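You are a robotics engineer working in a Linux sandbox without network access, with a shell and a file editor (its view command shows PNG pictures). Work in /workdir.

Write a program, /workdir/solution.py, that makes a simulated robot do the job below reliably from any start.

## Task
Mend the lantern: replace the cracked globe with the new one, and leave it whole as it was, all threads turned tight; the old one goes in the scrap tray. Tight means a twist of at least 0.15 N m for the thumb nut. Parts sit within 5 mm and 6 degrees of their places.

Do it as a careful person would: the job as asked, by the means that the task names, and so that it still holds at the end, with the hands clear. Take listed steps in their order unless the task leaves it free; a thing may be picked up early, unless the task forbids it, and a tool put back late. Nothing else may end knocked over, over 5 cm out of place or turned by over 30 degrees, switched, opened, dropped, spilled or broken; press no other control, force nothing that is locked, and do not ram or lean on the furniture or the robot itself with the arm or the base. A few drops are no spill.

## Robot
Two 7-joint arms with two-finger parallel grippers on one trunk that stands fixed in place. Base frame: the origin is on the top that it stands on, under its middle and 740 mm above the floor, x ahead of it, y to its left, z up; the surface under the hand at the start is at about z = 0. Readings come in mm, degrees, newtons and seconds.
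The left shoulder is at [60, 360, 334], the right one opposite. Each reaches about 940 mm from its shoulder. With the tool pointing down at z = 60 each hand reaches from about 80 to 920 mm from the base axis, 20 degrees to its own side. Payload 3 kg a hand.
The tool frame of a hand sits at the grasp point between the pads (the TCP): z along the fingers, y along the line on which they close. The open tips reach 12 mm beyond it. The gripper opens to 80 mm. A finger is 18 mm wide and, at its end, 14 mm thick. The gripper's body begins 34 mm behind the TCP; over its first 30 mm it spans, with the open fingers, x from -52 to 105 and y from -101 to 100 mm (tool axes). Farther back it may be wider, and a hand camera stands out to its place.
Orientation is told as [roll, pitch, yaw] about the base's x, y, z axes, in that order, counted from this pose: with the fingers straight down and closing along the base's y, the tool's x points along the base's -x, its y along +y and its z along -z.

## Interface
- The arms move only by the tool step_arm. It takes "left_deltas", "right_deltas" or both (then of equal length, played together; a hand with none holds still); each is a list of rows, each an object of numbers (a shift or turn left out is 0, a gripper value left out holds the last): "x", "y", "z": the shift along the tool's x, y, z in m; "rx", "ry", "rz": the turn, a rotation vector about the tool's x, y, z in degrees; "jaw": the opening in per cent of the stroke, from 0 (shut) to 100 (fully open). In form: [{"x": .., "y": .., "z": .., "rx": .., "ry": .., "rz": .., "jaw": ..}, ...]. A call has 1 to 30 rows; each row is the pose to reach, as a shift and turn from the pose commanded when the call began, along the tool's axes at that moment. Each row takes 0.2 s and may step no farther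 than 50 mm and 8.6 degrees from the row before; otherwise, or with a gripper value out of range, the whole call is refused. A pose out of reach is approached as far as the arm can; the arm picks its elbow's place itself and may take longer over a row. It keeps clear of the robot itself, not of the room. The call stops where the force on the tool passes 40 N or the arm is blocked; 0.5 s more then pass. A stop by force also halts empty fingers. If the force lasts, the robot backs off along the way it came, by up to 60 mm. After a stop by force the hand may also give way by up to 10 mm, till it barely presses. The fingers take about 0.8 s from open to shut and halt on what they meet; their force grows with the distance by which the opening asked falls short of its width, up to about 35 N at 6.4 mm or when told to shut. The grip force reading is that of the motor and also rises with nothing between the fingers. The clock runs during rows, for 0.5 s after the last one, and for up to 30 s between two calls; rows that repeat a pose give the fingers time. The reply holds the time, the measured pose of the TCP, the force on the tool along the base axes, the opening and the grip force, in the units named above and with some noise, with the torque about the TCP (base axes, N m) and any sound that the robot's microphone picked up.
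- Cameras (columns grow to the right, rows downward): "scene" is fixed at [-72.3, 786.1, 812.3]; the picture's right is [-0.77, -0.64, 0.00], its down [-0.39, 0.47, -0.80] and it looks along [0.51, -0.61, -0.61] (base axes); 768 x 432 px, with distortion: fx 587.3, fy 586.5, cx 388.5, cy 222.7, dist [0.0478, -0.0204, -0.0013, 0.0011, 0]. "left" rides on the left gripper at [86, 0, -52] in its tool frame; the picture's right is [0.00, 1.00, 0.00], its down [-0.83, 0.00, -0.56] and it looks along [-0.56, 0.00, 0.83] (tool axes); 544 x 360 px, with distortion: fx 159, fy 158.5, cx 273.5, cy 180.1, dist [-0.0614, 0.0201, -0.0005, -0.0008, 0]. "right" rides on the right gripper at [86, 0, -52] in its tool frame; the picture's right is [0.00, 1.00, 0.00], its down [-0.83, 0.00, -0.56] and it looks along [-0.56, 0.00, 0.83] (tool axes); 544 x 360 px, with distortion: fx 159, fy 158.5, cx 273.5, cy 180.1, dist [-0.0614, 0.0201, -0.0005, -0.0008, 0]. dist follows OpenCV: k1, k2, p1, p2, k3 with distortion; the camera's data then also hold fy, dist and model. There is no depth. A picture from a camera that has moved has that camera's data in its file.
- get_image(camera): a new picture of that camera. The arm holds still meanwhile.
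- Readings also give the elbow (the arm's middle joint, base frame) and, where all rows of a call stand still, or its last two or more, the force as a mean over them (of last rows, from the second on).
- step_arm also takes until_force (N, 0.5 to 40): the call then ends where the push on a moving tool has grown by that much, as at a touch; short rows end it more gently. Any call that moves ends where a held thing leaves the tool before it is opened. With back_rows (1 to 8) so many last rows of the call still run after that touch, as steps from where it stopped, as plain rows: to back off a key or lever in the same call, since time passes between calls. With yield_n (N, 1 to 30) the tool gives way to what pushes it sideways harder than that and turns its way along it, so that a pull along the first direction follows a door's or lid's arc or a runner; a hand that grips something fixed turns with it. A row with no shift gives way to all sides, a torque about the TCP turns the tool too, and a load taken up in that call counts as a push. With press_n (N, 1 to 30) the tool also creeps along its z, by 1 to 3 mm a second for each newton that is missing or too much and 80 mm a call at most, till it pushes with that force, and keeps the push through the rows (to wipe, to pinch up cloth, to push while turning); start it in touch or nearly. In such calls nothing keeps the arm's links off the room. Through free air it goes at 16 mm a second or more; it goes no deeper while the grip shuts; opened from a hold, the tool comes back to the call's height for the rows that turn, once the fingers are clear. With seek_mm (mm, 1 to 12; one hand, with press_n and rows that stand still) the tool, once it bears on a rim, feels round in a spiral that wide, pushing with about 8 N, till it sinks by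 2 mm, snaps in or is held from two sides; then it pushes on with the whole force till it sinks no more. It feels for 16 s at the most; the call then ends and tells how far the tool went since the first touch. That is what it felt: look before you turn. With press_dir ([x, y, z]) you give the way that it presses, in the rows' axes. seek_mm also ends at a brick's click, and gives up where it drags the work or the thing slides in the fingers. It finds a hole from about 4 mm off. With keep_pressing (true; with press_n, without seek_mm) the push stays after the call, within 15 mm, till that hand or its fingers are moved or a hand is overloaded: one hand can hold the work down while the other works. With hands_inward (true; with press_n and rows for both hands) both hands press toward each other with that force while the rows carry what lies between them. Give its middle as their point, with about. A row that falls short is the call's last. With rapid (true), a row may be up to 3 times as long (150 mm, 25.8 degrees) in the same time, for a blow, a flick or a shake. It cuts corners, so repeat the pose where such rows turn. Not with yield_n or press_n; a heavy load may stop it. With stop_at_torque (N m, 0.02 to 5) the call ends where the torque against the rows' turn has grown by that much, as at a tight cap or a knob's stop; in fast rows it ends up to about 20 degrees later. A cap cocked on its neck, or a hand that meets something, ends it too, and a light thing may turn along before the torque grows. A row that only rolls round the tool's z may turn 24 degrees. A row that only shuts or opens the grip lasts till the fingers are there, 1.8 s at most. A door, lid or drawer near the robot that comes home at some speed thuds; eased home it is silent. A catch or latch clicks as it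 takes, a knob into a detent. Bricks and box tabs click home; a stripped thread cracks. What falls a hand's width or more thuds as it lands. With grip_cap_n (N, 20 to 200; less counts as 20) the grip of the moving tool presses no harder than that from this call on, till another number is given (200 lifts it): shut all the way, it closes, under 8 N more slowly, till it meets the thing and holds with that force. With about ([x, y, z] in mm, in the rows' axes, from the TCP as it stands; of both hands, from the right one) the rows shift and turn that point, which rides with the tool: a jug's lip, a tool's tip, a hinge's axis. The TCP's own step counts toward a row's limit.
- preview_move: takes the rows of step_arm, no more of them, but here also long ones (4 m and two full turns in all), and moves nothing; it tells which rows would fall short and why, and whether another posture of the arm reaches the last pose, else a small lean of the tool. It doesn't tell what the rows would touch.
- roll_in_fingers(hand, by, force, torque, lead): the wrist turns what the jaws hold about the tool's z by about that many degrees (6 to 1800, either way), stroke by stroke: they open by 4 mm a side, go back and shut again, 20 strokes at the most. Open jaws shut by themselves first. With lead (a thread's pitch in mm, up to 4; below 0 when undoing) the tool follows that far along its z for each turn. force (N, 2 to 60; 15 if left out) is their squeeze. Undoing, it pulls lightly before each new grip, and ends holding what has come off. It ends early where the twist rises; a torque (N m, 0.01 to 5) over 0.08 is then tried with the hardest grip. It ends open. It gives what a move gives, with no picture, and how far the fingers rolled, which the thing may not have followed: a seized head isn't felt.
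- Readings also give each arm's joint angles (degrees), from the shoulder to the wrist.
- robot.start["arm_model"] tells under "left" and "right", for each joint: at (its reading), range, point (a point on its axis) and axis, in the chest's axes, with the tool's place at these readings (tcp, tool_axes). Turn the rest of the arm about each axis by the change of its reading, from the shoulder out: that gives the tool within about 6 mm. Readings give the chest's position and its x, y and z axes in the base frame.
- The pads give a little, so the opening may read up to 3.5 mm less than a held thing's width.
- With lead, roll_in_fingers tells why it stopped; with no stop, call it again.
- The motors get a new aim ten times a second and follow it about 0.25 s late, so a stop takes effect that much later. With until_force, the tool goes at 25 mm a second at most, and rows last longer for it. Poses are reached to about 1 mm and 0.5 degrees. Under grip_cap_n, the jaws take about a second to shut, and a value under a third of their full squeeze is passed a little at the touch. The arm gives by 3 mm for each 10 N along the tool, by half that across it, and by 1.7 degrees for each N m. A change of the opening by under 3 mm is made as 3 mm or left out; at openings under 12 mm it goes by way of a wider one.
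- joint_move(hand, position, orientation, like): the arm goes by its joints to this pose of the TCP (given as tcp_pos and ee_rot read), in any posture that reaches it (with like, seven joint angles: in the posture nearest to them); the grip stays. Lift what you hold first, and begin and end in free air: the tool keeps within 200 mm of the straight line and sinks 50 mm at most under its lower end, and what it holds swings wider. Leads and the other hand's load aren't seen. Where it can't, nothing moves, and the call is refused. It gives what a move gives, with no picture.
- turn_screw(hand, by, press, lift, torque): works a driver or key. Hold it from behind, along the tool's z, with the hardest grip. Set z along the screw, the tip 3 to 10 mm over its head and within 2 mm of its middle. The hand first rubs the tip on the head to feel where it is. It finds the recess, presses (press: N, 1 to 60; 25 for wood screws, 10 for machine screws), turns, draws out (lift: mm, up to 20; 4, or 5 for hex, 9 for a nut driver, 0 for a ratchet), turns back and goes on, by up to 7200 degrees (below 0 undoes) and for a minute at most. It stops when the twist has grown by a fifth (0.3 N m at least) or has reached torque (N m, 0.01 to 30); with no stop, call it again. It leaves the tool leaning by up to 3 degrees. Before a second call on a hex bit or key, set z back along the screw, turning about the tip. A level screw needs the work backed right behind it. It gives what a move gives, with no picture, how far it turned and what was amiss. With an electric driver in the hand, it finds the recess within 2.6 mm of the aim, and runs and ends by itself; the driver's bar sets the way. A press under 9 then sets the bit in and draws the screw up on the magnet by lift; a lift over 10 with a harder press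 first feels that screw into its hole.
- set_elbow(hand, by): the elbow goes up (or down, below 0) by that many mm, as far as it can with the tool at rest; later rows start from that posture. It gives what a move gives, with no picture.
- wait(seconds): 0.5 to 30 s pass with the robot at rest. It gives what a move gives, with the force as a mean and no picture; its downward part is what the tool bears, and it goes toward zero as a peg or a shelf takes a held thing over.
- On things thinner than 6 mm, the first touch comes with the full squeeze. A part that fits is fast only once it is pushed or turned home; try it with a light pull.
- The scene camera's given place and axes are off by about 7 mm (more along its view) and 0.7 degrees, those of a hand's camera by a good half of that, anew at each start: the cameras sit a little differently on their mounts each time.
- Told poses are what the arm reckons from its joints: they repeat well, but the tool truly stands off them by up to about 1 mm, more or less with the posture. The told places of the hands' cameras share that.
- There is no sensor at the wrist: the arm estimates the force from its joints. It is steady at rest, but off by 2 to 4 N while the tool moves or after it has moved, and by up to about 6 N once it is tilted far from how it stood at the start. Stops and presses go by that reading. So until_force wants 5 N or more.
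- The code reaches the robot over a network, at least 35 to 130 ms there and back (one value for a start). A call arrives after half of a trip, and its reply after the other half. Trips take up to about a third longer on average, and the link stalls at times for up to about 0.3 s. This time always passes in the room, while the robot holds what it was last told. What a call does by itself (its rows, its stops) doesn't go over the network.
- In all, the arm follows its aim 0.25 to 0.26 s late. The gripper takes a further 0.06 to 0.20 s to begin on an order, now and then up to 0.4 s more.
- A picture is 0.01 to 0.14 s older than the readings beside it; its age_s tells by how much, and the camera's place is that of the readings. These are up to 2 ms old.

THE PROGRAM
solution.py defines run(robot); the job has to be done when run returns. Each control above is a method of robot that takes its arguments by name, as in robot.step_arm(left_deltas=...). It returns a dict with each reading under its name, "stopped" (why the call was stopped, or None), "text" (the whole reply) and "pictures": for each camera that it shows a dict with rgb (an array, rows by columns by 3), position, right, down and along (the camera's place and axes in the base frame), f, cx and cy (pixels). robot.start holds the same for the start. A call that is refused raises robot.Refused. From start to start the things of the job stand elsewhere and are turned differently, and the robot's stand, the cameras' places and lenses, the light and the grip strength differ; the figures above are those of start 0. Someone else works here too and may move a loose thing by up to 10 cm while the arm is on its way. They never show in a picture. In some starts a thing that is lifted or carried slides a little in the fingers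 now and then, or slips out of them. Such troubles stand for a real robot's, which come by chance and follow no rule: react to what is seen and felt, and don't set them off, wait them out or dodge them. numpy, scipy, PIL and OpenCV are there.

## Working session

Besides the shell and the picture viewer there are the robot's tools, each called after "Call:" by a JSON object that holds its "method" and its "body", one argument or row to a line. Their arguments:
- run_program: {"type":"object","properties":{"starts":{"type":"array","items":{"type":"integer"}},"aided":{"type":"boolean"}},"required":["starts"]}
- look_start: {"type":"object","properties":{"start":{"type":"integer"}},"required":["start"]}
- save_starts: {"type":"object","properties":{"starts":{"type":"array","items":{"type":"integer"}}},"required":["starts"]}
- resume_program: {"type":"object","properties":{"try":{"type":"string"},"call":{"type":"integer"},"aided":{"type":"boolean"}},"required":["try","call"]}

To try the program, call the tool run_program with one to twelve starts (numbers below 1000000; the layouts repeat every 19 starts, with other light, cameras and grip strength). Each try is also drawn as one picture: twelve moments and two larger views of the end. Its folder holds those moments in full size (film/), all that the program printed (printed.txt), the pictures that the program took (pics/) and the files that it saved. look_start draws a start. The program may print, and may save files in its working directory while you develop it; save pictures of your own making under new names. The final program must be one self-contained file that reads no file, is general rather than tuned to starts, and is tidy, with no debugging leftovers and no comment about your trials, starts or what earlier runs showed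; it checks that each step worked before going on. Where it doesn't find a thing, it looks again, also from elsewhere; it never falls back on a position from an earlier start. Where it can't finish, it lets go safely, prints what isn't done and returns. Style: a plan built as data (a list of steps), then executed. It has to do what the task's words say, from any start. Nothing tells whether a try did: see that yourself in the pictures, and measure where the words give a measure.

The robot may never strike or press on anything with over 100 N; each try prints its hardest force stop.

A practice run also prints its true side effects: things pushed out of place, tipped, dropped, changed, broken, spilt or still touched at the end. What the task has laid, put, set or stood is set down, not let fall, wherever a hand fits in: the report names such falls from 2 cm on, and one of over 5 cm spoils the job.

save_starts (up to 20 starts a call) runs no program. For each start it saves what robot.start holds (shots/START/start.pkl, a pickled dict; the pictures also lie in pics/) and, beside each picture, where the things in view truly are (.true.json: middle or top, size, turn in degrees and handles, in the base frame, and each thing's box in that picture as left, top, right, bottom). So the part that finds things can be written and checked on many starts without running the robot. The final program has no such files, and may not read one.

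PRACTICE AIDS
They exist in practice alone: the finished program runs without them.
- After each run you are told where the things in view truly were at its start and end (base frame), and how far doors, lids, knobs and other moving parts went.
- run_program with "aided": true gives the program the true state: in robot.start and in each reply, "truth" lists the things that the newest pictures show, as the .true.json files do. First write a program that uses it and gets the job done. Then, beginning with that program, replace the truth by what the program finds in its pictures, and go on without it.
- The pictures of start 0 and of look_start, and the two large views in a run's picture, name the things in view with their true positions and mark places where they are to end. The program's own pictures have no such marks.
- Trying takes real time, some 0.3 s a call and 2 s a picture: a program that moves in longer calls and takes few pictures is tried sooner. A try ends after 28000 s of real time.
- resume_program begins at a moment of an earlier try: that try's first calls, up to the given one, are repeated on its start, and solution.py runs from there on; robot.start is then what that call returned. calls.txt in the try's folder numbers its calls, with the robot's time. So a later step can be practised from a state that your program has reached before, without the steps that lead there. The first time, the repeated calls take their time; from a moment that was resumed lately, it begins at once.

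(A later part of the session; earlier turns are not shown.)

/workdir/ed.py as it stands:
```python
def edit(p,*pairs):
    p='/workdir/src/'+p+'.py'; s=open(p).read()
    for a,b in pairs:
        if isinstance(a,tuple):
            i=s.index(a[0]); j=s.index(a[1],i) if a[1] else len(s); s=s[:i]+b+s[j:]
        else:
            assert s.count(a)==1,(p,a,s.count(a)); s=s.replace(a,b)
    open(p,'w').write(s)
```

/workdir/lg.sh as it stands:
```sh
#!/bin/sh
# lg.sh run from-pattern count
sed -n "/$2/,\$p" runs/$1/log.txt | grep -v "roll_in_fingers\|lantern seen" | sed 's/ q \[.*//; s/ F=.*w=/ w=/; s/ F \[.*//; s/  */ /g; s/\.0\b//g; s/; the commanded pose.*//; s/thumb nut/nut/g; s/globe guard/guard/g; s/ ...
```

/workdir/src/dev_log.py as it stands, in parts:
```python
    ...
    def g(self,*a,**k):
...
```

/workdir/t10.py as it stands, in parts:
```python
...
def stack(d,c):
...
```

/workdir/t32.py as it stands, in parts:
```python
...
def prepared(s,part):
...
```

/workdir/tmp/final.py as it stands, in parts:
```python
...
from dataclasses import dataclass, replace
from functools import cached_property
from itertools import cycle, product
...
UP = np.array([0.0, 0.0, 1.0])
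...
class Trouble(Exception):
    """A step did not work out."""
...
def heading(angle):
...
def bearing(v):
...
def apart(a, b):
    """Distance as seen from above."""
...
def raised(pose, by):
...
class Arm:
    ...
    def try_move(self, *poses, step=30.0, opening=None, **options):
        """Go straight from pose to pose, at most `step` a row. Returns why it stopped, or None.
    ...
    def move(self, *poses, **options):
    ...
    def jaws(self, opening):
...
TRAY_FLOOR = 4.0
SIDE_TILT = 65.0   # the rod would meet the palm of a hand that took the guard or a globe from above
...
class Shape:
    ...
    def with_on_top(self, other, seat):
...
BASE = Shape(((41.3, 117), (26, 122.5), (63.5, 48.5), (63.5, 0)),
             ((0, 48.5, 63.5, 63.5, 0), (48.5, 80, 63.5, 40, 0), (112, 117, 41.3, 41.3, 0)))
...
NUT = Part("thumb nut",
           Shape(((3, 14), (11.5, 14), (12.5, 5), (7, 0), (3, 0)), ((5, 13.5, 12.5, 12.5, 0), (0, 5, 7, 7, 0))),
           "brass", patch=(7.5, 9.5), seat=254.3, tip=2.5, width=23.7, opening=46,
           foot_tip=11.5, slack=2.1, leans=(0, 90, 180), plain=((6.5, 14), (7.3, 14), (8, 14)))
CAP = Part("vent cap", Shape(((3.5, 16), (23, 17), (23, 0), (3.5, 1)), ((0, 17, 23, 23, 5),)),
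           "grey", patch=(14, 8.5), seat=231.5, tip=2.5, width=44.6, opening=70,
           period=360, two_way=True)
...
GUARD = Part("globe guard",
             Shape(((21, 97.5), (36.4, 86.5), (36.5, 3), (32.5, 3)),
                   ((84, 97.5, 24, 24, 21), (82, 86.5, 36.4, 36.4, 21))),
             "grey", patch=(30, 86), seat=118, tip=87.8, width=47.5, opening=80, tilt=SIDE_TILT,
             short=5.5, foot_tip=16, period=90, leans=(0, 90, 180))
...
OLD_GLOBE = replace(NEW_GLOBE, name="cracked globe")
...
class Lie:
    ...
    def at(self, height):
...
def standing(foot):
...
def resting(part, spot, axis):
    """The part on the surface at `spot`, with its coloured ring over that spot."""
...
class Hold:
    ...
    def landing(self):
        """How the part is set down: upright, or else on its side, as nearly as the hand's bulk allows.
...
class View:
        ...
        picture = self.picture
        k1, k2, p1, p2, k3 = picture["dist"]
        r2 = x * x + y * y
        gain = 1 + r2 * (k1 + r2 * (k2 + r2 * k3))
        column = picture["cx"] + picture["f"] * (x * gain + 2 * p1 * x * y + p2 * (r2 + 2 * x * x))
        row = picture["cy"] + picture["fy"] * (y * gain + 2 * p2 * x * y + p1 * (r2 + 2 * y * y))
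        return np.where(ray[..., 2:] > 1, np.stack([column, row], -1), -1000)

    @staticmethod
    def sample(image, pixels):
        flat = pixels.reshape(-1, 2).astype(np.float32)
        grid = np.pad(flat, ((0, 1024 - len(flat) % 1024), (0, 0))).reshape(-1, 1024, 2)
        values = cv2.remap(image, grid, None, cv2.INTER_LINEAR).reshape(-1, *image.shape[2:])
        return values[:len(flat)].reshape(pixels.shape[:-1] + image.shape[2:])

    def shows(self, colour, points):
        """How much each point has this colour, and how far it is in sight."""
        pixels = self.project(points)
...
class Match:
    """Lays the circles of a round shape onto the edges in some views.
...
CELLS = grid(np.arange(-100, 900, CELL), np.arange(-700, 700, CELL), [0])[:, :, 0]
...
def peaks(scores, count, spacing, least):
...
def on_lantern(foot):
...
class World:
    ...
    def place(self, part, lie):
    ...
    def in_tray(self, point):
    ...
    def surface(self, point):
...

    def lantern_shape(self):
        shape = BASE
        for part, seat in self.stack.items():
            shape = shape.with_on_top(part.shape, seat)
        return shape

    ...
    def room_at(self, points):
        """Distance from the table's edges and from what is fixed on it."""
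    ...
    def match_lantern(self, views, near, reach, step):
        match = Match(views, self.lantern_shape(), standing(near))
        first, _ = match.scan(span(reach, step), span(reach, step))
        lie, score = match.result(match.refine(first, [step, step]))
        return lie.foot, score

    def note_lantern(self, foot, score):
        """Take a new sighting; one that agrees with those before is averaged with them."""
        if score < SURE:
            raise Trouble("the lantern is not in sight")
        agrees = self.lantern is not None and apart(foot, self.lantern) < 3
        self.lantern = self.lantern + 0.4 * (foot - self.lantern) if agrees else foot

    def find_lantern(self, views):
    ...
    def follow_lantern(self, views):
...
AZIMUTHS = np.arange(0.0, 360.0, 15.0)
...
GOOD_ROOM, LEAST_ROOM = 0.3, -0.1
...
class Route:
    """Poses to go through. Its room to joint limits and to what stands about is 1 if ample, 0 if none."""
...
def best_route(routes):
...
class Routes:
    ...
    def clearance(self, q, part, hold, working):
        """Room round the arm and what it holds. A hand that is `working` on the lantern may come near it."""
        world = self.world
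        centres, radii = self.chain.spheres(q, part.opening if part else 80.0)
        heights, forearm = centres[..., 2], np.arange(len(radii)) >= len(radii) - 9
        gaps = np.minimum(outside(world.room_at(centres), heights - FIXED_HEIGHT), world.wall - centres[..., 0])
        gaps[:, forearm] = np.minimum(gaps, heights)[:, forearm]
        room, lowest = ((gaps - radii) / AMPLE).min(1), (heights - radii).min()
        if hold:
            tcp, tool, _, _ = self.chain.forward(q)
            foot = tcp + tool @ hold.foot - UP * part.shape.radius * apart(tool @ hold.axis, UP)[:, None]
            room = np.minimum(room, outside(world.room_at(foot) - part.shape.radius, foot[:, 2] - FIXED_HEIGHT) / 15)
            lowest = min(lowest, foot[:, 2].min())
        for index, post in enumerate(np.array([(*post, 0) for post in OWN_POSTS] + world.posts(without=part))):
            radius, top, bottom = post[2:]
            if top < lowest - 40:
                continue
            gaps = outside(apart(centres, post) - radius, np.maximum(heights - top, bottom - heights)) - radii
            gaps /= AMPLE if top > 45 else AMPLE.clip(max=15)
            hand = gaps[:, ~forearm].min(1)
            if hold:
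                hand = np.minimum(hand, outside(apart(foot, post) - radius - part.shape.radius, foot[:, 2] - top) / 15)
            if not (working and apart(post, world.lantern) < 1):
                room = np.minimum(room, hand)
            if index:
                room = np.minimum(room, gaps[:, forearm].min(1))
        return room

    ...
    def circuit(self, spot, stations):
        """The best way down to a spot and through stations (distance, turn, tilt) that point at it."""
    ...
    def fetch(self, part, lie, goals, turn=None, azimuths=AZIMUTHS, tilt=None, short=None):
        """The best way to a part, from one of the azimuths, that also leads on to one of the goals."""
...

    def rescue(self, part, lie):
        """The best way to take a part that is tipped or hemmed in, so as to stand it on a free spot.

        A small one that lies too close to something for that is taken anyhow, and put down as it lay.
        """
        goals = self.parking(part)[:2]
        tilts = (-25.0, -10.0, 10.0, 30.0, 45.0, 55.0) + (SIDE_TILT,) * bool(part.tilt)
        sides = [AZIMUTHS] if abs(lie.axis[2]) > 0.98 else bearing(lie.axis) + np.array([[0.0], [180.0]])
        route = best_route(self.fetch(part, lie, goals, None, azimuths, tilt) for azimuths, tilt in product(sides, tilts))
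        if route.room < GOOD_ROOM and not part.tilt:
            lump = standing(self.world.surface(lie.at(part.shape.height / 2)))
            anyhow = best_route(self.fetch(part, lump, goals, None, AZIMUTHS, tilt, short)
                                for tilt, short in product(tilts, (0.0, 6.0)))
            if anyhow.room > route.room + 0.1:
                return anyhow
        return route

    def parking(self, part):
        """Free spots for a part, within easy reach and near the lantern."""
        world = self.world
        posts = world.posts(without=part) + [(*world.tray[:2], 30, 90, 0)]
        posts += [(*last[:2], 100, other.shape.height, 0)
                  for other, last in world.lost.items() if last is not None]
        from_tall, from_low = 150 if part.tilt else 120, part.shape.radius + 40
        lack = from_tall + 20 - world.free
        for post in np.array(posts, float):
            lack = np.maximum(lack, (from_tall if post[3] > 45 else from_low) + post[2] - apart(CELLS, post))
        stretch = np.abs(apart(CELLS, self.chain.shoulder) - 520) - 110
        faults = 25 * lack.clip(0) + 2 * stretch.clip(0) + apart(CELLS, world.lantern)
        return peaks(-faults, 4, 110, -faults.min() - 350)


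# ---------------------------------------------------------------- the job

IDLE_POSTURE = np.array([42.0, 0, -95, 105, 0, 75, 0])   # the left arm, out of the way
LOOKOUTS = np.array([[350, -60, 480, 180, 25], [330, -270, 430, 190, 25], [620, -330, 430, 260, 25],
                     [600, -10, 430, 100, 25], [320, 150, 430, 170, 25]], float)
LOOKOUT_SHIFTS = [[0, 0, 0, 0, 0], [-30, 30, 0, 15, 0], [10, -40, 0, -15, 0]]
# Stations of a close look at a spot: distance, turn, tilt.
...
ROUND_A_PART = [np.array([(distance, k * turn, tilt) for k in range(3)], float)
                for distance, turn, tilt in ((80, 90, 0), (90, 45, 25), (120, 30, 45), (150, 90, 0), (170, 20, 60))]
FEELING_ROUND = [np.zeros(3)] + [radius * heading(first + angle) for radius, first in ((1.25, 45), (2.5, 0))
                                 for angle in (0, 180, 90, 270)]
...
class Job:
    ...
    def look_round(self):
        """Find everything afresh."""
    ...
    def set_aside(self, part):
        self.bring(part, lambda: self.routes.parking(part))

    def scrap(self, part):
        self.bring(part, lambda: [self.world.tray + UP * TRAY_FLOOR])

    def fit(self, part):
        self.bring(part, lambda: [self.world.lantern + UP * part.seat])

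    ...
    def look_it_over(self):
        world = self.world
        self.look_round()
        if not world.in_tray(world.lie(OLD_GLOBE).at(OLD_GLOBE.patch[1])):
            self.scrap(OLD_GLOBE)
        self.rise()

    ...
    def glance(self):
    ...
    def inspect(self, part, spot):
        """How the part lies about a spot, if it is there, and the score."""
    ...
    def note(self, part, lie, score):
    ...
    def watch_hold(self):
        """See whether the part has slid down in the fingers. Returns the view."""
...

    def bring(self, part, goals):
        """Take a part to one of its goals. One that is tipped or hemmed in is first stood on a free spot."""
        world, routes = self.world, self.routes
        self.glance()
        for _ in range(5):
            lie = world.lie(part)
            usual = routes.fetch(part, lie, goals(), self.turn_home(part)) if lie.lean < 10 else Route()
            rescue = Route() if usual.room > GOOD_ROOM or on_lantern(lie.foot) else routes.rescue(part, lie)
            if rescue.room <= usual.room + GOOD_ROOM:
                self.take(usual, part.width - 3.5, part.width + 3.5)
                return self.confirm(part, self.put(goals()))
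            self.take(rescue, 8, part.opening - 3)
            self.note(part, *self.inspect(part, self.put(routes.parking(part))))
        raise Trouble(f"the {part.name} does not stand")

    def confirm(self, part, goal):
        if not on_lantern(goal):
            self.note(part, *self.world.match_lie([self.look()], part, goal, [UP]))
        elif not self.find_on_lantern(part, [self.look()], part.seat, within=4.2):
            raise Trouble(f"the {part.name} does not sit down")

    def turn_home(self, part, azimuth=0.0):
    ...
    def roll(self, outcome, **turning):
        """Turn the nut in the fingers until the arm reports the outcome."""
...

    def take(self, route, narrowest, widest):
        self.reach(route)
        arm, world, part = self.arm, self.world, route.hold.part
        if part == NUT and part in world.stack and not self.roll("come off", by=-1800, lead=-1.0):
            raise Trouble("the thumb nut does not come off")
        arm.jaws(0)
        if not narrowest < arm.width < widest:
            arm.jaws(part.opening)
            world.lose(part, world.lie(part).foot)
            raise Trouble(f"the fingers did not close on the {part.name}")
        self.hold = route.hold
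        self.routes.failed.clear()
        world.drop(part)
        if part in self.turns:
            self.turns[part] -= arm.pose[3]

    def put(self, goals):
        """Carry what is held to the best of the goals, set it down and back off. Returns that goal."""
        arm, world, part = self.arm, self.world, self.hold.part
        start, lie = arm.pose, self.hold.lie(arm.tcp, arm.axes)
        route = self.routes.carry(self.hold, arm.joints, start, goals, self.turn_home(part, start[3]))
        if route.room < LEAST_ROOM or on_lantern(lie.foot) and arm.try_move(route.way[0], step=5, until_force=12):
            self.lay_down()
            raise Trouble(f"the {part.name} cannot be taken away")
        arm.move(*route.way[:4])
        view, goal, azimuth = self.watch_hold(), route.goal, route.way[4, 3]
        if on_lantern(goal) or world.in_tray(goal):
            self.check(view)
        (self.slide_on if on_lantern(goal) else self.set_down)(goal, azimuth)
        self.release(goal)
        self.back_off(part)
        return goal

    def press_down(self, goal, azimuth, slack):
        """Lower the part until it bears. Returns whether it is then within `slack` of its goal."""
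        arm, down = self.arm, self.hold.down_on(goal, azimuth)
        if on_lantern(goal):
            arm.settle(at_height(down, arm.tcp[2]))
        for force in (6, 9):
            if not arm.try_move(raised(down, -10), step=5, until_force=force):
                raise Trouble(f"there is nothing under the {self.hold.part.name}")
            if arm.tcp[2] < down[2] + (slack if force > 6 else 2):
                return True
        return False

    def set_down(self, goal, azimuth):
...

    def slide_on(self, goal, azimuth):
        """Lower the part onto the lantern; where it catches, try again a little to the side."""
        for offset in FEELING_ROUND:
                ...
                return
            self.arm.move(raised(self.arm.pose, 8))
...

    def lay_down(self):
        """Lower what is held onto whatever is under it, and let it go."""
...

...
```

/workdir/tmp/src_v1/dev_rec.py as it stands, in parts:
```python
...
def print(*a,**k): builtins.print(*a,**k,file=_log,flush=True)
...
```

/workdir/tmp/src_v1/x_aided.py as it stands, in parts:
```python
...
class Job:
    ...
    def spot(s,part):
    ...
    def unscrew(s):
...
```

```bash
cd /workdir; python3 - <<'E'
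from ed import edit
edit('f_world',
("""    def lantern_shape(self):
        shape = BASE
        for part, seat in self.stack.items():
            shape = shape.with_on_top(part.shape, seat)
""","""    def lantern_shape(self, without=None):
        shape = BASE
        for part, seat in self.stack.items():
            if part != without:
                shape = shape.with_on_top(part.shape, seat)
"""),
("""        match = Match(views, self.lantern_shape(), standing(near))
""","""        \"\"\"The lantern's foot and the score. The guard is left out, since it has play on its seat.\"\"\"
        match = Match(views, self.lantern_shape(without=GUARD), standing(near))
"""),
("""        \"\"\"Take a new sighting; one that agrees with those before is averaged with them.\"\"\"
""","""        \"\"\"Take a new sighting; the better it agrees with those before, the more it is averaged with them.\"\"\"
"""),
("""        agrees = self.lantern is not None and apart(foot, self.lantern) < 3
        self.lantern = self.lantern + 0.4 * (foot - self.lantern) if agrees else foot
""","""        known = foot if self.lantern is None else self.lantern
        self.lantern = known + np.interp(apart(foot, known), [1, 3], [0.4, 1]) * (foot - known)
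"""))
edit('d_plan',
("""    def parking(self, part):
        \"\"\"Free spots for a part, within easy reach and near the lantern.\"\"\"
        world = self.world
        posts = world.posts(without=part) + [(*world.tray[:2], 30, 90, 0)]
""","""    def parking(self, part, *shunned):
        \"\"\"Free spots for a part, within easy reach, near the lantern and well away from the shunned spots.\"\"\"
        world = self.world
        posts = world.posts(without=part) + [(*spot[:2], 30, 90, 0) for spot in (world.tray, *shunned)]
"""))
edit('g_job',
("""                for distance, turn, tilt in ((80, 90, 0), (90, 45, 25), (120, 30, 45), (150, 90, 0), (170, 20, 60))]
""","""                for distance, turn, tilt in ((80, 90, 0), (90, 45, 25), (120, 30, 45), (150, 90, 0), (170, 20, 60),
                                             (110, 10, -20), (140, 10, 35), (240, 20, 0))]
"""),
("""    def scrap(self, part):
        self.bring(part, lambda: [self.world.tray + UP * TRAY_FLOOR])
""","""    def scrap(self, part):
        world = self.world
        if not world.in_tray(world.lie(part).at(part.shape.height / 2)):
            self.bring(part, lambda: [world.tray + UP * TRAY_FLOOR])
"""),
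("""        world = self.world
        self.look_round()
        if not world.in_tray(world.lie(OLD_GLOBE).at(OLD_GLOBE.patch[1])):
            self.scrap(OLD_GLOBE)
""","""        self.look_round()
        self.scrap(OLD_GLOBE)
"""),
(("""    def bring(self, part, goals):""","""    def confirm("""),'''    def bring(self, part, goals, may_clear=True):
        """Take a part to one of its goals. One that is tipped or hemmed in is first stood on a free spot."""
        world, routes = self.world, self.routes
        self.glance()
        for _ in range(6):
            lie = world.lie(part)
            usual = routes.fetch(part, lie, goals(), self.turn_home(part)) if lie.lean < 10 else Route()
            rescue = Route() if usual.room > GOOD_ROOM or on_lantern(lie.foot) else routes.rescue(part, lie)
            neighbour = may_clear and max(usual.room, rescue.room) < 0 and world.neighbour(part)
            if neighbour:
                self.bring(neighbour, partial(routes.parking, neighbour, lie.foot), may_clear=False)
            elif rescue.room > usual.room + GOOD_ROOM:
                self.take(rescue, 8, part.opening - 3)
                self.note(part, *self.inspect(part, self.put(routes.parking(part))))
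            else:
                self.take(usual, part.width - 3.5, part.width + 3.5)
                return self.confirm(part, self.put(goals()))
        raise Trouble(f"the {part.name} does not stand")

'''),
("""        self.bring(part, lambda: self.routes.parking(part))
""","""        self.bring(part, partial(self.routes.parking, part))
"""),
("""    def take(self, route, narrowest, widest):""",'''    def unscrew(self):
        """Free the nut. One that only rests on the rod's tip lifts off without turning."""
        arm, start = self.arm, self.arm.pose
        if self.world.stack[NUT] > NUT.seat - 1.5:
            arm.jaws(0)
            if not arm.try_move(raised(start, 8), step=2, until_force=6):
                return
            arm.move(start)
        if not self.roll("come off", by=-1800, lead=-1.0):
            raise Trouble("the thumb nut does not come off")

    def take(self, route, narrowest, widest):'''),
("""        if part == NUT and part in world.stack and not self.roll("come off", by=-1800, lead=-1.0):
            raise Trouble("the thumb nut does not come off")
""","""        if part == NUT and part in world.stack:
            self.unscrew()
"""),
("""        (self.slide_on if on_lantern(goal) else self.set_down)(goal, azimuth)
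""","""        if on_lantern(goal):
            self.slide_on(view, azimuth)
        else:
            self.set_down(goal, azimuth)
"""),
(("""    def slide_on(self""","""    def lay_down("""),'''    def slide_on(self, view, azimuth):
        """Lower the part onto the lantern; where it catches, look again and try a little to the side."""
        world, part = self.world, self.hold.part
        for offset in FEELING_ROUND:
            with suppress(Trouble):
                world.follow_lantern([view])
            if self.press_down(world.lantern + UP * part.seat + offset, azimuth, part.slack):
                return
            self.arm.move(raised(self.arm.pose, 8))
            view = self.watch_hold()
        raise Trouble(f"the {part.name} does not go on")

'''))
edit('a_head',("from functools import cached_property","from functools import cached_property, partial"))
edit('f_world',("""    @staticmethod
    def cell(points):""",'''    def neighbour(self, part):
        """The loose part that stands most in the way to this one, if any does."""
        gaps = {other: apart(lie.foot, self.lie(part).foot) - other.shape.radius - other.shape.height / 2
                for other, lie in self.loose.items() if other != part and not self.in_tray(lie.foot)}
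        return min((other for other in gaps if gaps[other] < 110), key=gaps.get, default=None)

    @staticmethod
    def cell(points):'''))
E
cat > t38.py <<'E'
from t32 import *
for s,part,c in ((15,CAP,[156,79]),(18,CAP,[163,113]),(9,NUT,[251,308]),(0,CAP,[595,82]),(15,CAP,[182,15]),(3,CAP,[424,241]),(18,NUT,[313,215]),(7,NUT,[211,132]),(18,NUT,[202,204]),(1,CAP,[308,309]),(15,NUT,[251,285])):
    w,R=prepared(s,part); print(s,c,[round(float(R.circuit(np.array([*c,0.]),st+[part.shape.height,0,0]).room),1) for st in ROUND_A_PART])
for s,part,c in ((9,CAP,[360,64]),(4,CAP,[357,9]),(9,CAP,[372,63]),(18,NUT,[404,134])):
    w,R=prepared(s,part); w.place(part,standing([*c,0])); n=w.neighbour(part); print(s,c,n and n.name)
    if n:
        r=R.fetch(n,w.lie(n),R.parking(n,w.lie(part).foot)); print('  ',r.room,r.goal); w.place(n,standing(r.goal)); print('  ',R.rescue(part,w.lie(part)).room)
E
python3 t38.py 1
```

```text
15 [156, 79] [-0.8, -1.5, -0.1, -0.8, -0.4, 0.0, 0.7, 1.0]
18 [163, 113] [-0.4, -1.1, -1.8, -0.1, -1.5, -0.4, -1.1, 1.0]
9 [251, 308] [-0.8, -1.3, -1.8, -0.8, -1.5, 0.4, -0.6, 1.0]
0 [595, 82] [-0.1, -0.2, -1.0, -0.1, 0.2, 1.0, 0.6, 1.0]
15 [182, 15] [-0.5, -0.4, 0.1, -0.5, 0.1, 0.6, 0.8, 0.9]
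3 [424, 241] [-0.6, -1.4, -1.8, -1.1, -1.1, -0.1, -0.1, 1.0]
18 [313, 215] [-1.1, 0.0, -1.8, -1.2, -0.5, 0.3, -0.2, 1.0]
7 [211, 132] [-0.3, -0.8, -0.9, -0.7, -0.0, -0.2, -0.5, 1.0]
18 [202, 204] [-0.5, -1.0, -1.3, -0.5, -1.5, -0.4, -1.2, 1.0]
1 [308, 309] [-0.8, -1.2, -1.8, -1.1, -0.6, -0.5, -1.2, 1.0]
15 [251, 285] [-1.0, -1.2, -1.6, -1.1, -0.4, 0.2, 0.2, 1.0]
9 [360, 64] new globe
   1.0 [ 435. -100.    0.]
   0.40267656229673915
4 [357, 9] new globe
   1.0 [560. -65.   0.]
   0.41683941488140114
9 [372, 63] new globe
   1.0 [ 440. -105.    0.]
   0.5352049334000448
18 [404, 134] None
```

```bash
cd /workdir; ./lg.sh 016_start4 'FORCED' 62 170 | sed 's/ near \[[^]]*\]//; s/ score / s/; s/ lie nut//'
```

```text
 FORCED DROP at [234.7 150.3 172.2 64.5 0.2]
 trouble: forced
 spots nut [[200, 155], [190, 180]] true c=[198, 159, 7] tilt 180
 [67|22] c=[197.7 159.6 7. ] lean 180 az 0 s0.67 true c=[198, 159, 7] tilt 180
 [70] reach [197.7 159.6 15.9 45. -10. ] room 1.00
 [74|25] c=[197.8 159.9 7. ] lean 180 az 0 s0.57 true c=[198, 159, 7] tilt 180
 [76|26] c=[198.1 160. 7. ] lean 180 az 0 s0.55 true c=[198, 159, 7] tilt 180
 [82] carry to [225. 90. 0.] room 1.00 az 45->45 tilt -10->-10 level -10
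 [84|27] hold off [ 0.1 -0.3 0.6] tilt 180
 [85] down [225. 90. 0.] True high 0.8
 [95|30] c=[224.5 90.3 7. ] lean 180 az 0 s0.68 true c=[225, 90, 7] tilt 180
 [95] reach [224.5 90.3 20.6 255. 55. ] room 0.32
 [100|32] c=[224.1 90.5 7. ] lean 180 az 0 s0.62 true c=[225, 90, 7] tilt 180
 [102|33] c=[223.6 91.3 7. ] lean 180 az 0 s0.59 true c=[225, 90, 7] tilt 180
 [108] carry to [225. 90. 0.] room 0.48 az -105->105 tilt 55->-29 level -125
 [111|34] hold off [ 0.2 -0.2 1.2] tilt 96
 [112] down [225. 90. 0.] True high 1.8
 [122|37] c=[232.3 82.4 12.5] lean 90 az 106 s0.40 true c=[231, 86, 13] tilt 90
 [122] reach [230.5 88.6 14.9 285.7 10. ] room 0.79
 [127|39] c=[233.2 81.6 12.5] lean 90 az 107 s0.34 true c=[231, 86, 13] tilt 90
 [129|40] c=[232.5 82.6 12.5] lean 90 az 106 s0.34 true c=[231, 86, 13] tilt 90
 [135] carry to [225. 90. 0.] room 0.88 az -74->-74 tilt 10->10 level -80
 [137|41] hold off [ 0.9 -3.1 -0.4] tilt 91
 [138] down [225. 90. 0.] True high -0.1
 [148|44] c=[220.1 100.9 12.5] lean 90 az -73 s0.39 true c=[220, 100, 13] tilt 90
 [148] reach [218.3 107. 14.9 -73.4 10. ] room 0.88
 [153|46] c=[220. 101.1 12.5] lean 90 az -73 s0.39 true c=[220, 100, 13] tilt 90
 [155|47] c=[220.1 100.6 12.5] lean 90 az -73 s0.51 true c=[220, 100, 13] tilt 90
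 [161] carry to [225. 90. 0.] room 1.00 az -72->-132 tilt 10->10 level 100
 [163|48] hold off [ 1.5 0.7 -0.7] tilt 90
 [164] down [225. 90. 0.] True high -0.2
 [174|51] c=[216.5 87.2 12.5] lean 90 az -133 s0.49 true c=[217, 86, 13] tilt 90
 [174] reach [220.9 91.9 14.9 47. -10. ] room 1.00
 [179|53] c=[216.2 87.2 12.5] lean 90 az -132 s0.48 true c=[217, 86, 13] tilt 90
 [181|54] c=[216. 86.5 12.5] lean 90 az -132 s0.46 true c=[217, 86, 13] tilt 90
 [187] carry to [225. 90. 0.] room 1.00 az 49->49 tilt -10->-10 level -100
 [189|55] hold off [-0.1 -0.1 0.7] tilt 90
 [190] down [225. 90. 0.] True high 0.1
 [200|58] c=[218. 88.6 12.5] lean 90 az -133 s0.49 true c=[218, 88, 13] tilt 90
 trouble: the nut does not stand
 [214] reach [222.4 93.3 14.9 46.9 -10. ] room 1.00
 [218|66] c=[217.5 87.9 12.5] lean 90 az -133 s0.46 true c=[218, 88, 13] tilt 90
 [220|67] c=[217.4 88. 12.5] lean 90 az -133 s0.46 true c=[218, 88, 13] tilt 90
 [226] carry to [225. 90. 0.] room 1.00 az 47->47 tilt -10->-10 level -100
 [228|68] hold off [-0.4 -0.3 0.2] tilt 90
 [229] down [225. 90. 0.] True high 0.2
 [239|71] c=[225. 81.2 12.5] lean 90 az -134 s0.49 true c=[225, 80, 13] tilt 90
 [239] reach [229.5 85.8 14.9 45.8 -10. ] room 1.00
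 [244|73] c=[224.5 81.2 12.5] lean 90 az -134 s0.51 true c=[225, 80, 13] tilt 90
 [246|74] c=[224.8 80.7 12.5] lean 90 az -133 s0.44 true c=[225, 80, 13] tilt 90
 [252] carry to [225. 90. 0.] room 1.00 az 47->47 tilt -10->-10 level -100
 [254|75] hold off [-0.7 0.1 -0.1] tilt 90
 [255] down [225. 90. 0.] True high -0.1
 [265|78] c=[224.8 81.2 12.5] lean 90 az -134 s0.50 true c=[225, 80, 13] tilt 90
 [265] reach [229.3 85.8 14.9 46.3 -10. ] room 1.00
 [270|80] c=[224.7 80.8 12.5] lean 90 az -134 s0.48 true c=[225, 80, 13] tilt 90
 [272|81] c=[224.3 80.5 12.5] lean 90 az -134 s0.44 true c=[225, 80, 13] tilt 90
 [278] carry to [225. 90. 0.] room 1.00 az 46->46 tilt -10->-10 level -100
 [280|82] hold off [-0.2 0.3 -0.1] tilt 90
 [281] down [225. 90. 0.] True high -0.4
 [291|85] c=[225. 81.3 12.5] lean 90 az -134 s0.49 true c=[225, 80, 13] tilt 90
 [291] reach [229.5 85.9 14.9 45.8 -10. ] room 1.00
```

```bash
cd /workdir; python3 - <<'E'
from ed import edit
edit('d_plan',
(("""    def rescue(self""",None),'''    def rescue(self, part, lie):
        """The best way to take a part that is tipped or hemmed in, so as to stand it on an open spot.

        A small one that lies too close to something for that is taken anyhow, and put down as it lay.
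        """
        goals = self.open_spots(part)
        tilts = (-25.0, -10.0, 10.0, 30.0, 45.0, 55.0) + (SIDE_TILT,) * bool(part.tilt)
        sides = [AZIMUTHS] if abs(lie.axis[2]) > 0.98 else bearing(lie.axis) + np.array([[0.0], [180.0]])
        route = best_route(self.fetch(part, lie, goals, None, azimuths, tilt)
                           for azimuths, tilt in product(sides, tilts))
        if route.room < GOOD_ROOM / 2 and not part.tilt:
            lump = standing(self.world.surface(lie.at(part.shape.height / 2)))
            goals = [goal for goal in goals if apart(goal, lump.foot) > 50] or goals
            anyhow = best_route(self.fetch(part, lump, goals, None, AZIMUTHS, tilt, short)
                                for tilt, short in product(tilts, (0.0, 6.0)))
            if anyhow.room > route.room + 0.1:
                return anyhow
        return route

    def spots(self, part, from_tall, shunned=()):
        """Free spots for a part, within easy reach and near the lantern, the best first."""
        world = self.world
        posts = world.posts(without=part) + [(*spot[:2], 30, 90, 0) for spot in (world.tray, *shunned)]
        posts += [(*last[:2], 100, other.shape.height, 0) for other, last in world.lost.items() if last is not None]
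        lack = from_tall + 20 - world.free
        for post in np.array(posts, float):
            lack = np.maximum(lack, (from_tall if post[3] > 45 else part.shape.radius + 40) + post[2] - apart(CELLS, post))
        stretch = np.abs(apart(CELLS, self.chain.shoulder) - 520) - 110
        faults = 25 * lack.clip(0) + 2 * stretch.clip(0) + apart(CELLS, world.lantern)
        return peaks(-faults, 4, 110, -faults.min() - 350)

    def parking(self, part, *shunned):
        return self.spots(part, 150 if part.tilt else 120, shunned)

    def open_spots(self, part):
        """Spots with room for the hand to lean every way."""
        return self.spots(part, 200)[:2]
'''))
edit('g_job',("self.note(part, *self.inspect(part, self.put(routes.parking(part))))","self.note(part, *self.inspect(part, self.put([rescue.goal])))"))
E
cat > t39.py <<'E'
from t32 import *
for s in map(int,sys.argv[2:]):
    w,R=prepared(s,NUT); g=R.open_spots(NUT); out=[]
    for ax in [-UP]+[heading(a) for a in range(10,360,60)]:
        lie=resting(NUT,g[0],ax); w.place(NUT,lie); r=R.rescue(NUT,lie)
        out.append('none' if r.way is None else f"{r.room:.1f}/t{r.way[2,4]:.0f}/l{r.hold.landing[0]:.0f}"+('L' if abs(r.hold.level-r.way[2,4])<1 else ''))
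    print(s,[x[:2].astype(int).tolist() for x in g],int(w.room_at(g[0])),*out,flush=True)
E
(timeout 570 python3 t39.py 1 0 1 2 3 4 5 6 7 8 9 > tmp/a.txt & timeout 570 python3 t39.py 1 10 11 12 13 14 15 16 17 18 > tmp/b.txt; wait); cat tmp/a.txt tmp/b.txt
```

```text
0 [[545, -15], [550, -265]] 200 1.0/t55/l36 0.7/t-25/l13 0.9/t-25/l13 0.8/t-25/l13 1.0/t55/l4 1.0/t55/l4 1.0/t-25/l13
1 [[530, -55], [535, -245]] 215 1.0/t55/l36 1.0/t-25/l13 0.9/t45/l13 1.0/t-25/l13 0.7/t55/l4 1.0/t55/l4 1.0/t45/l13
2 [[435, -165], [525, -230]] 304 1.0/t55/l36 0.7/t55/l4 1.0/t55/l4 1.0/t55/l4 1.0/t45/l30 1.0/t30/l30 1.0/t55/l4
3 [[345, 485], [565, -130]] 200 none -0.0/t45/l0L -0.1/t45/l30 -0.1/t45/l0L none none none
4 [[565, -75], [355, 310]] 180 0.7/t55/l36 1.0/t10/l30 1.0/t10/l30 1.0/t-10/l30 1.0/t10/l30 1.0/t10/l30 1.0/t10/l30
5 [[265, -105], [340, 495]] 190 0.2/t55/l36 0.1/t55/l4 0.1/t-25/l13 0.6/t55/l30 1.0/t45/l30 0.4/t-25/l30 0.2/t55/l4
6 [[540, -85]] 205 1.0/t55/l36 0.8/t-25/l13 1.0/t-10/l30 1.0/t30/l30 0.5/t55/l4 1.0/t55/l4 1.0/t-25/l13
7 [[570, -295], [350, -295]] 175 0.4/t55/l36 1.0/t-10/l30 1.0/t10/l30 1.0/t-10/l30 1.0/t10/l30 1.0/t10/l30 1.0/t10/l30
10 [[375, -255]] 213 0.3/t55/l36 0.4/t55/l4 0.3/t55/l4 0.3/t55/l4 1.0/t30/l30 1.0/t45/l30 0.2/t-25/l13
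11 [[360, -35]] 267 1.0/t55/l36 1.0/t55/l4 1.0/t-25/l13 0.5/t55/l4 1.0/t45/l30 1.0/t10/l30 1.0/t55/l4
12 [[525, -180], [440, -250]] 220 1.0/t55/l36 1.0/t-25/l13 1.0/t55/l4 1.0/t45/l13 1.0/t-10/l30 1.0/t-25/l13 1.0/t-25/l13
13 [[525, -125], [510, -235]] 220 1.0/t55/l36 1.0/t-25/l13 1.0/t-25/l13 0.3/t55/l4 0.2/t55/l4 0.9/t55/l4 1.0/t45/l13
14 [[540, 115], [260, -115]] 195 1.0/t55/l36 1.0/t10/l30 1.0/t-10/l30 1.0/t-10/l30 0.6/t-25/l13 1.0/t10/l30 0.6/t45/l13
15 [[550, -60]] 195 1.0/t55/l36 0.5/t-25/l13 0.5/t-25/l13 0.8/t45/l13 0.8/t45/l13 1.0/t55/l4 1.0/t-25/l13
16 [[525, -245]] 220 0.9/t55/l36 0.7/t-25/l13 1.0/t10/l30 0.9/t45/l13 1.0/t-10/l30 0.7/t-25/l13 0.7/t-25/l13
17 [[465, -75], [460, -185]] 220 1.0/t55/l36 1.0/t-25/l13 1.0/t-25/l13 0.9/t45/l13 0.5/t55/l4 0.6/t55/l4 1.0/t55/l4
```

```bash
cd /workdir && ls && wc -l src/*.py && cat mk.sh && cat src/f_world.py
```

```text
__pycache__
cam.py
e1.py
e2.py
e3.py
e4.py
e5.py
ed.py
h.py
kin.py
lg.sh
lib0.py
mk.sh
mont.py
off.py
pics
pv.py
runs
shots
show.py
solution.py
src
start0
t1.py
t10.py
t11.py
t12.py
t13.py
t14.py
t15.py
t16.py
t17.py
t18.py
t19.py
t2.py
t20.py
t21.py
t22.py
t23.py
t24.py
t25.py
t26.py
t27.py
t28.py
t29.py
t3.py
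t30.py
t31.py
t32.py
t33.py
t34.py
t35.py
t36.py
t37.py
t38.py
t39.py
t4.py
t5.py
t6.py
t7.py
t8.py
t9.py
tmp
   28 src/a_head.py
  242 src/b_arm.py
  163 src/c_parts.py
  213 src/d_plan.py
    6 src/dev_base.py
   49 src/dev_log.py
   24 src/dev_rec.py
  179 src/e_view.py
  240 src/f_world.py
  423 src/g_job.py
  110 src/x_aided.py
   30 src/x_drop.py
   19 src/x_grip.py
   10 src/x_look.py
   29 src/x_now.py
   20 src/x_resume.py
    7 src/x_survey.py
 1792 total
#!/bin/sh
cd /workdir/src; cat a_head.py b_arm.py c_parts.py e_view.py f_world.py d_plan.py g_job.py > ../tmp/final.py
if [ "$1" = dev ]; then cat ../tmp/final.py dev_rec.py dev_log.py $2 > ../solution.py; else cp ../tmp/final.py ../solution.py; fi
python3 -m py_compile ../solution.py; wc -l ../solution.py
# ---------------------------------------------------------------- what stands where

CELL = 5.0
CELLS = grid(np.arange(-100, 900, CELL), np.arange(-700, 700, CELL), [0])[:, :, 0]
FIXED_HEIGHT = 270.0   # whatever stands at or beyond the table's edges is taken to be this high
SURE = 0.3             # the score from which a match counts
BEYOND_DOUBT = 0.42    # the score that ends a search


def votes(views, colour, height, blur):
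    """How much most views show this colour at that height over each cell; NaN where none sees it."""
    shares = []
    for view in views:
        share, seen = view.shows(colour, CELLS + UP * height)
        share, seen = (ndimage.gaussian_filter(image, blur / CELL) for image in (share * seen, seen))
        shares.append(np.where(seen > 0.6, share / seen.clip(0.1), np.nan))
    shares = np.sort(shares, 0)
    return np.take_along_axis(shares, ((np.isfinite(shares).sum(0) - 1) // 3).clip(0)[None], 0)[0]


def peaks(scores, count, spacing, least):
    scores, found = np.nan_to_num(scores), []
    while len(found) < count and scores.max() > least:
        found.append(CELLS[np.unravel_index(scores.argmax(), scores.shape)].copy())
        scores = np.where(apart(CELLS, found[-1]) < spacing, least, scores)
    return found


def span(reach, step):
    return step * np.arange(-round(reach / step), round(reach / step) + 1)


def upright_basis(axis):
    across = unit(np.cross(UP, axis + [1e-6, 0, 0]))
    return np.array([UP, across, np.cross(UP, across)])


def any_axes(part):
    """The directions that the axis of a resting part may have."""
    axes = [UP] + [-UP] * (180 in part.leans)
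    if 90 in part.leans:
        axes += [heading(yaw) for yaw in np.arange(0, 180 if part.two_way else 360, 7.5 if part.tilt else 15)]
    return axes


def on_lantern(foot):
    return foot[2] > 110


def likeness(views, part, lie, edge_score):
    """The score of the edges, lessened for edges on a plain face and where the part's colour is not there."""
    if part.plain:
        edge_score -= Match(views, Shape(part.plain, part.shape.solids), lie).scores(np.zeros((1, 11)))[0] / 2
    share, seen = np.hstack([view.shows(part.colour, lie.ring(*part.patch)) for view in views])
    return edge_score * (0.4 + 0.6 * ramp((share * seen).sum() / (seen.sum() + 1), 0.03, 0.3))


def tray_outline(margin):
    """Points round the tray's rim, in its own axes."""
    half = np.array([75.0, 60.0, 0.0]) + [margin, margin, 0]
    corners = half * [[1, 1, 0], [-1, 1, 0], [-1, -1, 0], [1, -1, 0], [1, 1, 0]]
    return np.vstack([np.linspace(a, b, 9, endpoint=False) for a, b in zip(corners, corners[1:])])


def turned(points, yaw):
    return points @ Rotation.from_euler("z", yaw, degrees=True).as_matrix().T


class World:
    """What is known of the table and the things on it."""

    def __init__(self):
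        self.lantern = self.tray = self.tray_yaw = self.free = self.wall = None
        self.stack = {OLD_GLOBE: OLD_GLOBE.seat, GUARD: GUARD.seat, SHADE: SHADE.seat, CAP: CAP.seat, NUT: NUT_HOME}
        self.loose = {}                 # part: how it lies on the table
        self.lost = {NEW_GLOBE: None}   # part: where it was last
        self.avoided = []               # spots where something was in the way
        self.background = []            # views of the table before anything was put on it

    def lie(self, part):
        return standing(self.lantern + UP * self.stack[part]) if part in self.stack else self.loose[part]

    def drop(self, part):
        """Forget where a part is."""
        for record in (self.stack, self.loose, self.lost):
            record.pop(part, None)

    def lose(self, part, last):
        self.drop(part)
        self.lost[part] = last

    def place(self, part, lie):
        self.drop(part)
        if on_lantern(lie.foot):
            self.stack[part] = lie.foot[2]
        else:
            self.loose[part] = lie

    def in_tray(self, point):
        return bool((np.abs(turned(point - self.tray, -self.tray_yaw)[:2]) < [70, 55]).all())

    def surface(self, point):
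        return np.append(point[:2], TRAY_FLOOR * self.in_tray(point))

    def lantern_shape(self, without=None):
        shape = BASE
        for part, seat in self.stack.items():
            if part != without:
                shape = shape.with_on_top(part.shape, seat)
        return shape

    def posts(self, without=None):
        """Upright cylinders that cover the things on the table: x, y, radius, top, bottom."""
        body = [(64, 55, 0), (52, 75, 0), (40, 85, 0), (42, 125, 95), (12, 185, 0), (4, ROD_TOP, 0)]
        body += [(part.shape.radius, seat + part.shape.height, seat)
                 for part, seat in self.stack.items() if part != without]
        posts = [(*self.lantern[:2], *size) for size in body]
        posts += [(x, y, 4, 30, 0) for x, y, _ in self.tray + turned(tray_outline(-2), self.tray_yaw)]
        posts += [(x, y, 30, 30, 0) for x, y, _ in self.avoided]
        for part, lie in self.loose.items():
            if part != without:
                radius, height = part.shape.radius, part.shape.height
                top = max(lie.foot[2], lie.at(height)[2]) + radius * np.hypot(*lie.axis[:2])
                posts += [(*lie.at(share * height)[:2], radius, top, 0) for share in (0.2, 0.8)]
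        return posts

    def neighbour(self, part):
        """The loose part that stands most in the way to this one, if any does."""
        gaps = {other: apart(lie.foot, self.lie(part).foot) - other.shape.radius - other.shape.height / 2
                for other, lie in self.loose.items() if other != part and not self.in_tray(lie.foot)}
        return min((other for other in gaps if gaps[other] < 110), key=gaps.get, default=None)

    @staticmethod
    def cell(points):
        index = ((points[..., :2] - CELLS[0, 0, :2]) / CELL).round().astype(int).clip(0, np.array(CELLS.shape[:2]) - 1)
        return index[..., 0], index[..., 1]

    def room_at(self, points):
        """Distance from the table's edges and from what is fixed on it."""
        return self.free[self.cell(points)]

    # Finding things in pictures.

    def map_table(self, views):
        """The table is what can be reached from the lantern without crossing anything large and grey."""
        blocked = (np.nan_to_num(votes(views, "grey", 40, 10), nan=1) > 0.25) & (apart(CELLS, self.lantern) > 85)
        patches, _ = ndimage.label(blocked)
        blocked &= np.bincount(patches.ravel())[patches] * CELL ** 2 > 130 ** 2
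        regions, _ = ndimage.label(ndimage.binary_opening(~blocked, np.ones((9, 9))))
        table = regions == regions[self.cell(self.lantern)]
        self.free = CELL * ndimage.distance_transform_edt(np.pad(table, 1))[1:-1, 1:-1]
        self.wall = CELLS[self.free > 100, 0].max() + 100

    def match_lantern(self, views, near, reach, step):
        """The lantern's foot and the score. The guard is left out, since it has play on its seat."""
        match = Match(views, self.lantern_shape(without=GUARD), standing(near))
        first, _ = match.scan(span(reach, step), span(reach, step))
        lie, score = match.result(match.refine(first, [step, step]))
        return lie.foot, score

    def note_lantern(self, foot, score):
        """Take a new sighting; the better it agrees with those before, the more it is averaged with them."""
        if score < SURE:
            raise Trouble("the lantern is not in sight")
        known = foot if self.lantern is None else self.lantern
        self.lantern = known + np.interp(apart(foot, known), [1, 3], [0.4, 1]) * (foot - known)

    def find_lantern(self, views):
        found = [self.match_lantern(views, spot, 36, 3) for spot in peaks(votes(views, "green", 40, 20), 3, 70, 0.2)]
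        self.note_lantern(*max(found, key=lambda item: item[1], default=(None, 0)))

    def follow_lantern(self, views):
        self.note_lantern(*self.match_lantern(views, self.lantern, 6, 1.5))

    def find_tray(self, views):
        """The tray is where its rim has red on the inside only."""
        outlines = np.stack([tray_outline(-6), tray_outline(6)]) + UP * 30

        def best(centres, yaw):
            red, seen = np.stack([view.shows("red", centres[:, None, None] + turned(outlines, yaw)) for view in views], 1)
            scores = ((red[:, :, 0] - red[:, :, 1]) * seen.min(2)).sum((0, 2)) / (seen.min(2).sum((0, 2)) + 10)
            return scores.max(), tuple(centres[scores.argmax()]), yaw

        offsets = grid(span(48, 4), span(48, 4), [0]).reshape(-1, 3)
        spots = peaks(votes(views, "red", 20, 40), 1, 1, 0.1)
        score, centre, yaw = max((best(spot + offsets, yaw) for spot in spots for yaw in range(0, 180, 6)), default=[0] * 3)
        if score < SURE:
            raise Trouble("the scrap tray is not in sight")
        self.tray, self.tray_yaw = np.array(centre), yaw

    def likely_spots(self, views, part):
        """Places on the table that have the part's colour and belong to nothing else."""
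        height, blur = min(part.shape.height / 2, part.patch[1]), part.shape.radius / 1.7
        scores = votes(views, part.colour, height, blur)
        if self.background:
            scores -= ndimage.maximum_filter(np.nan_to_num(votes(self.background, part.colour, height, blur)), 7)
        scores[(self.free < part.shape.radius / 2) | (apart(CELLS, self.lantern) < 60 + part.shape.radius / 2)] = 0
        if part.colour == "grey":
            for other, lie in self.loose.items():
                scores[apart(CELLS, lie.at(other.shape.height / 2)) < other.shape.radius + 10] = 0
        if self.lost[part] is not None:
            scores /= 1 + apart(CELLS, self.lost[part]) / 300
        return peaks(scores, 5, 1.3 * part.shape.radius + 10, 0.03)

    def match_lie(self, views, part, near, axes):
        """The best way for the part to rest on the table about `near`, and its score."""
        rough = []
        for axis in axes:
            match = Match(views, part.shape, resting(part, self.surface(near), axis), upright_basis(axis))
            rough.append((match, *match.scan([0], span(24, 2), span(24, 2))))
        found = []
        for match, first, _ in sorted(rough, key=lambda item: -item[2])[:5]:
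            swing = 5 * (abs(match.lie.axis[2]) < 0.98)
            lie, score = match.result(match.refine(first, [0.2, 3, 3, swing], (3.5, 2.5, 2, 1.5)))
            found.append((lie, likeness(views, part, lie, score)))
        return max(found, key=lambda item: item[1])

    def match_on_rod(self, views, part, expected):
        """The height at which the part best fits onto the rod, and the score."""
        found = []
        for height in np.arange(NUT_HOME if part == NUT else part.seat, part.seat + 6.5, 2):
            match = Match(views, part.shape, standing(self.lantern + UP * height), upright_basis(UP))
            lie, score = match.result(match.refine(np.zeros(11), [0.7, 0.7, 0.7]))
            found.append((float(lie.foot[2]), likeness(views, part, lie, score)))
        return max(found, key=lambda item: item[1] - abs(item[0] - expected) / 150)

    def note_missing(self, view):
        """Names the things at whose places the view shows the bare table, and forgets where such parts are."""
        def bare(colour, points):
            (own, seen), (wood, _) = view.shows(colour, points), view.shows("wood", points)
            return (wood * seen * ramp(own, 0.25, 0.05)).mean()

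        probes = [("lantern", "green", standing(self.lantern).ring(55, 40)),
                  ("scrap tray", "red", self.tray + turned(tray_outline(-10), self.tray_yaw) + UP * 20)]
        gone = [name for name, colour, points in probes if bare(colour, points) > 0.25]
        for part, lie in list(self.loose.items()):
            if lie.lean < 10 and bare(part.colour, lie.ring(*part.patch)) > 0.65:
                self.lose(part, lie.foot)
                gone.append(part.name)
        return gone
```

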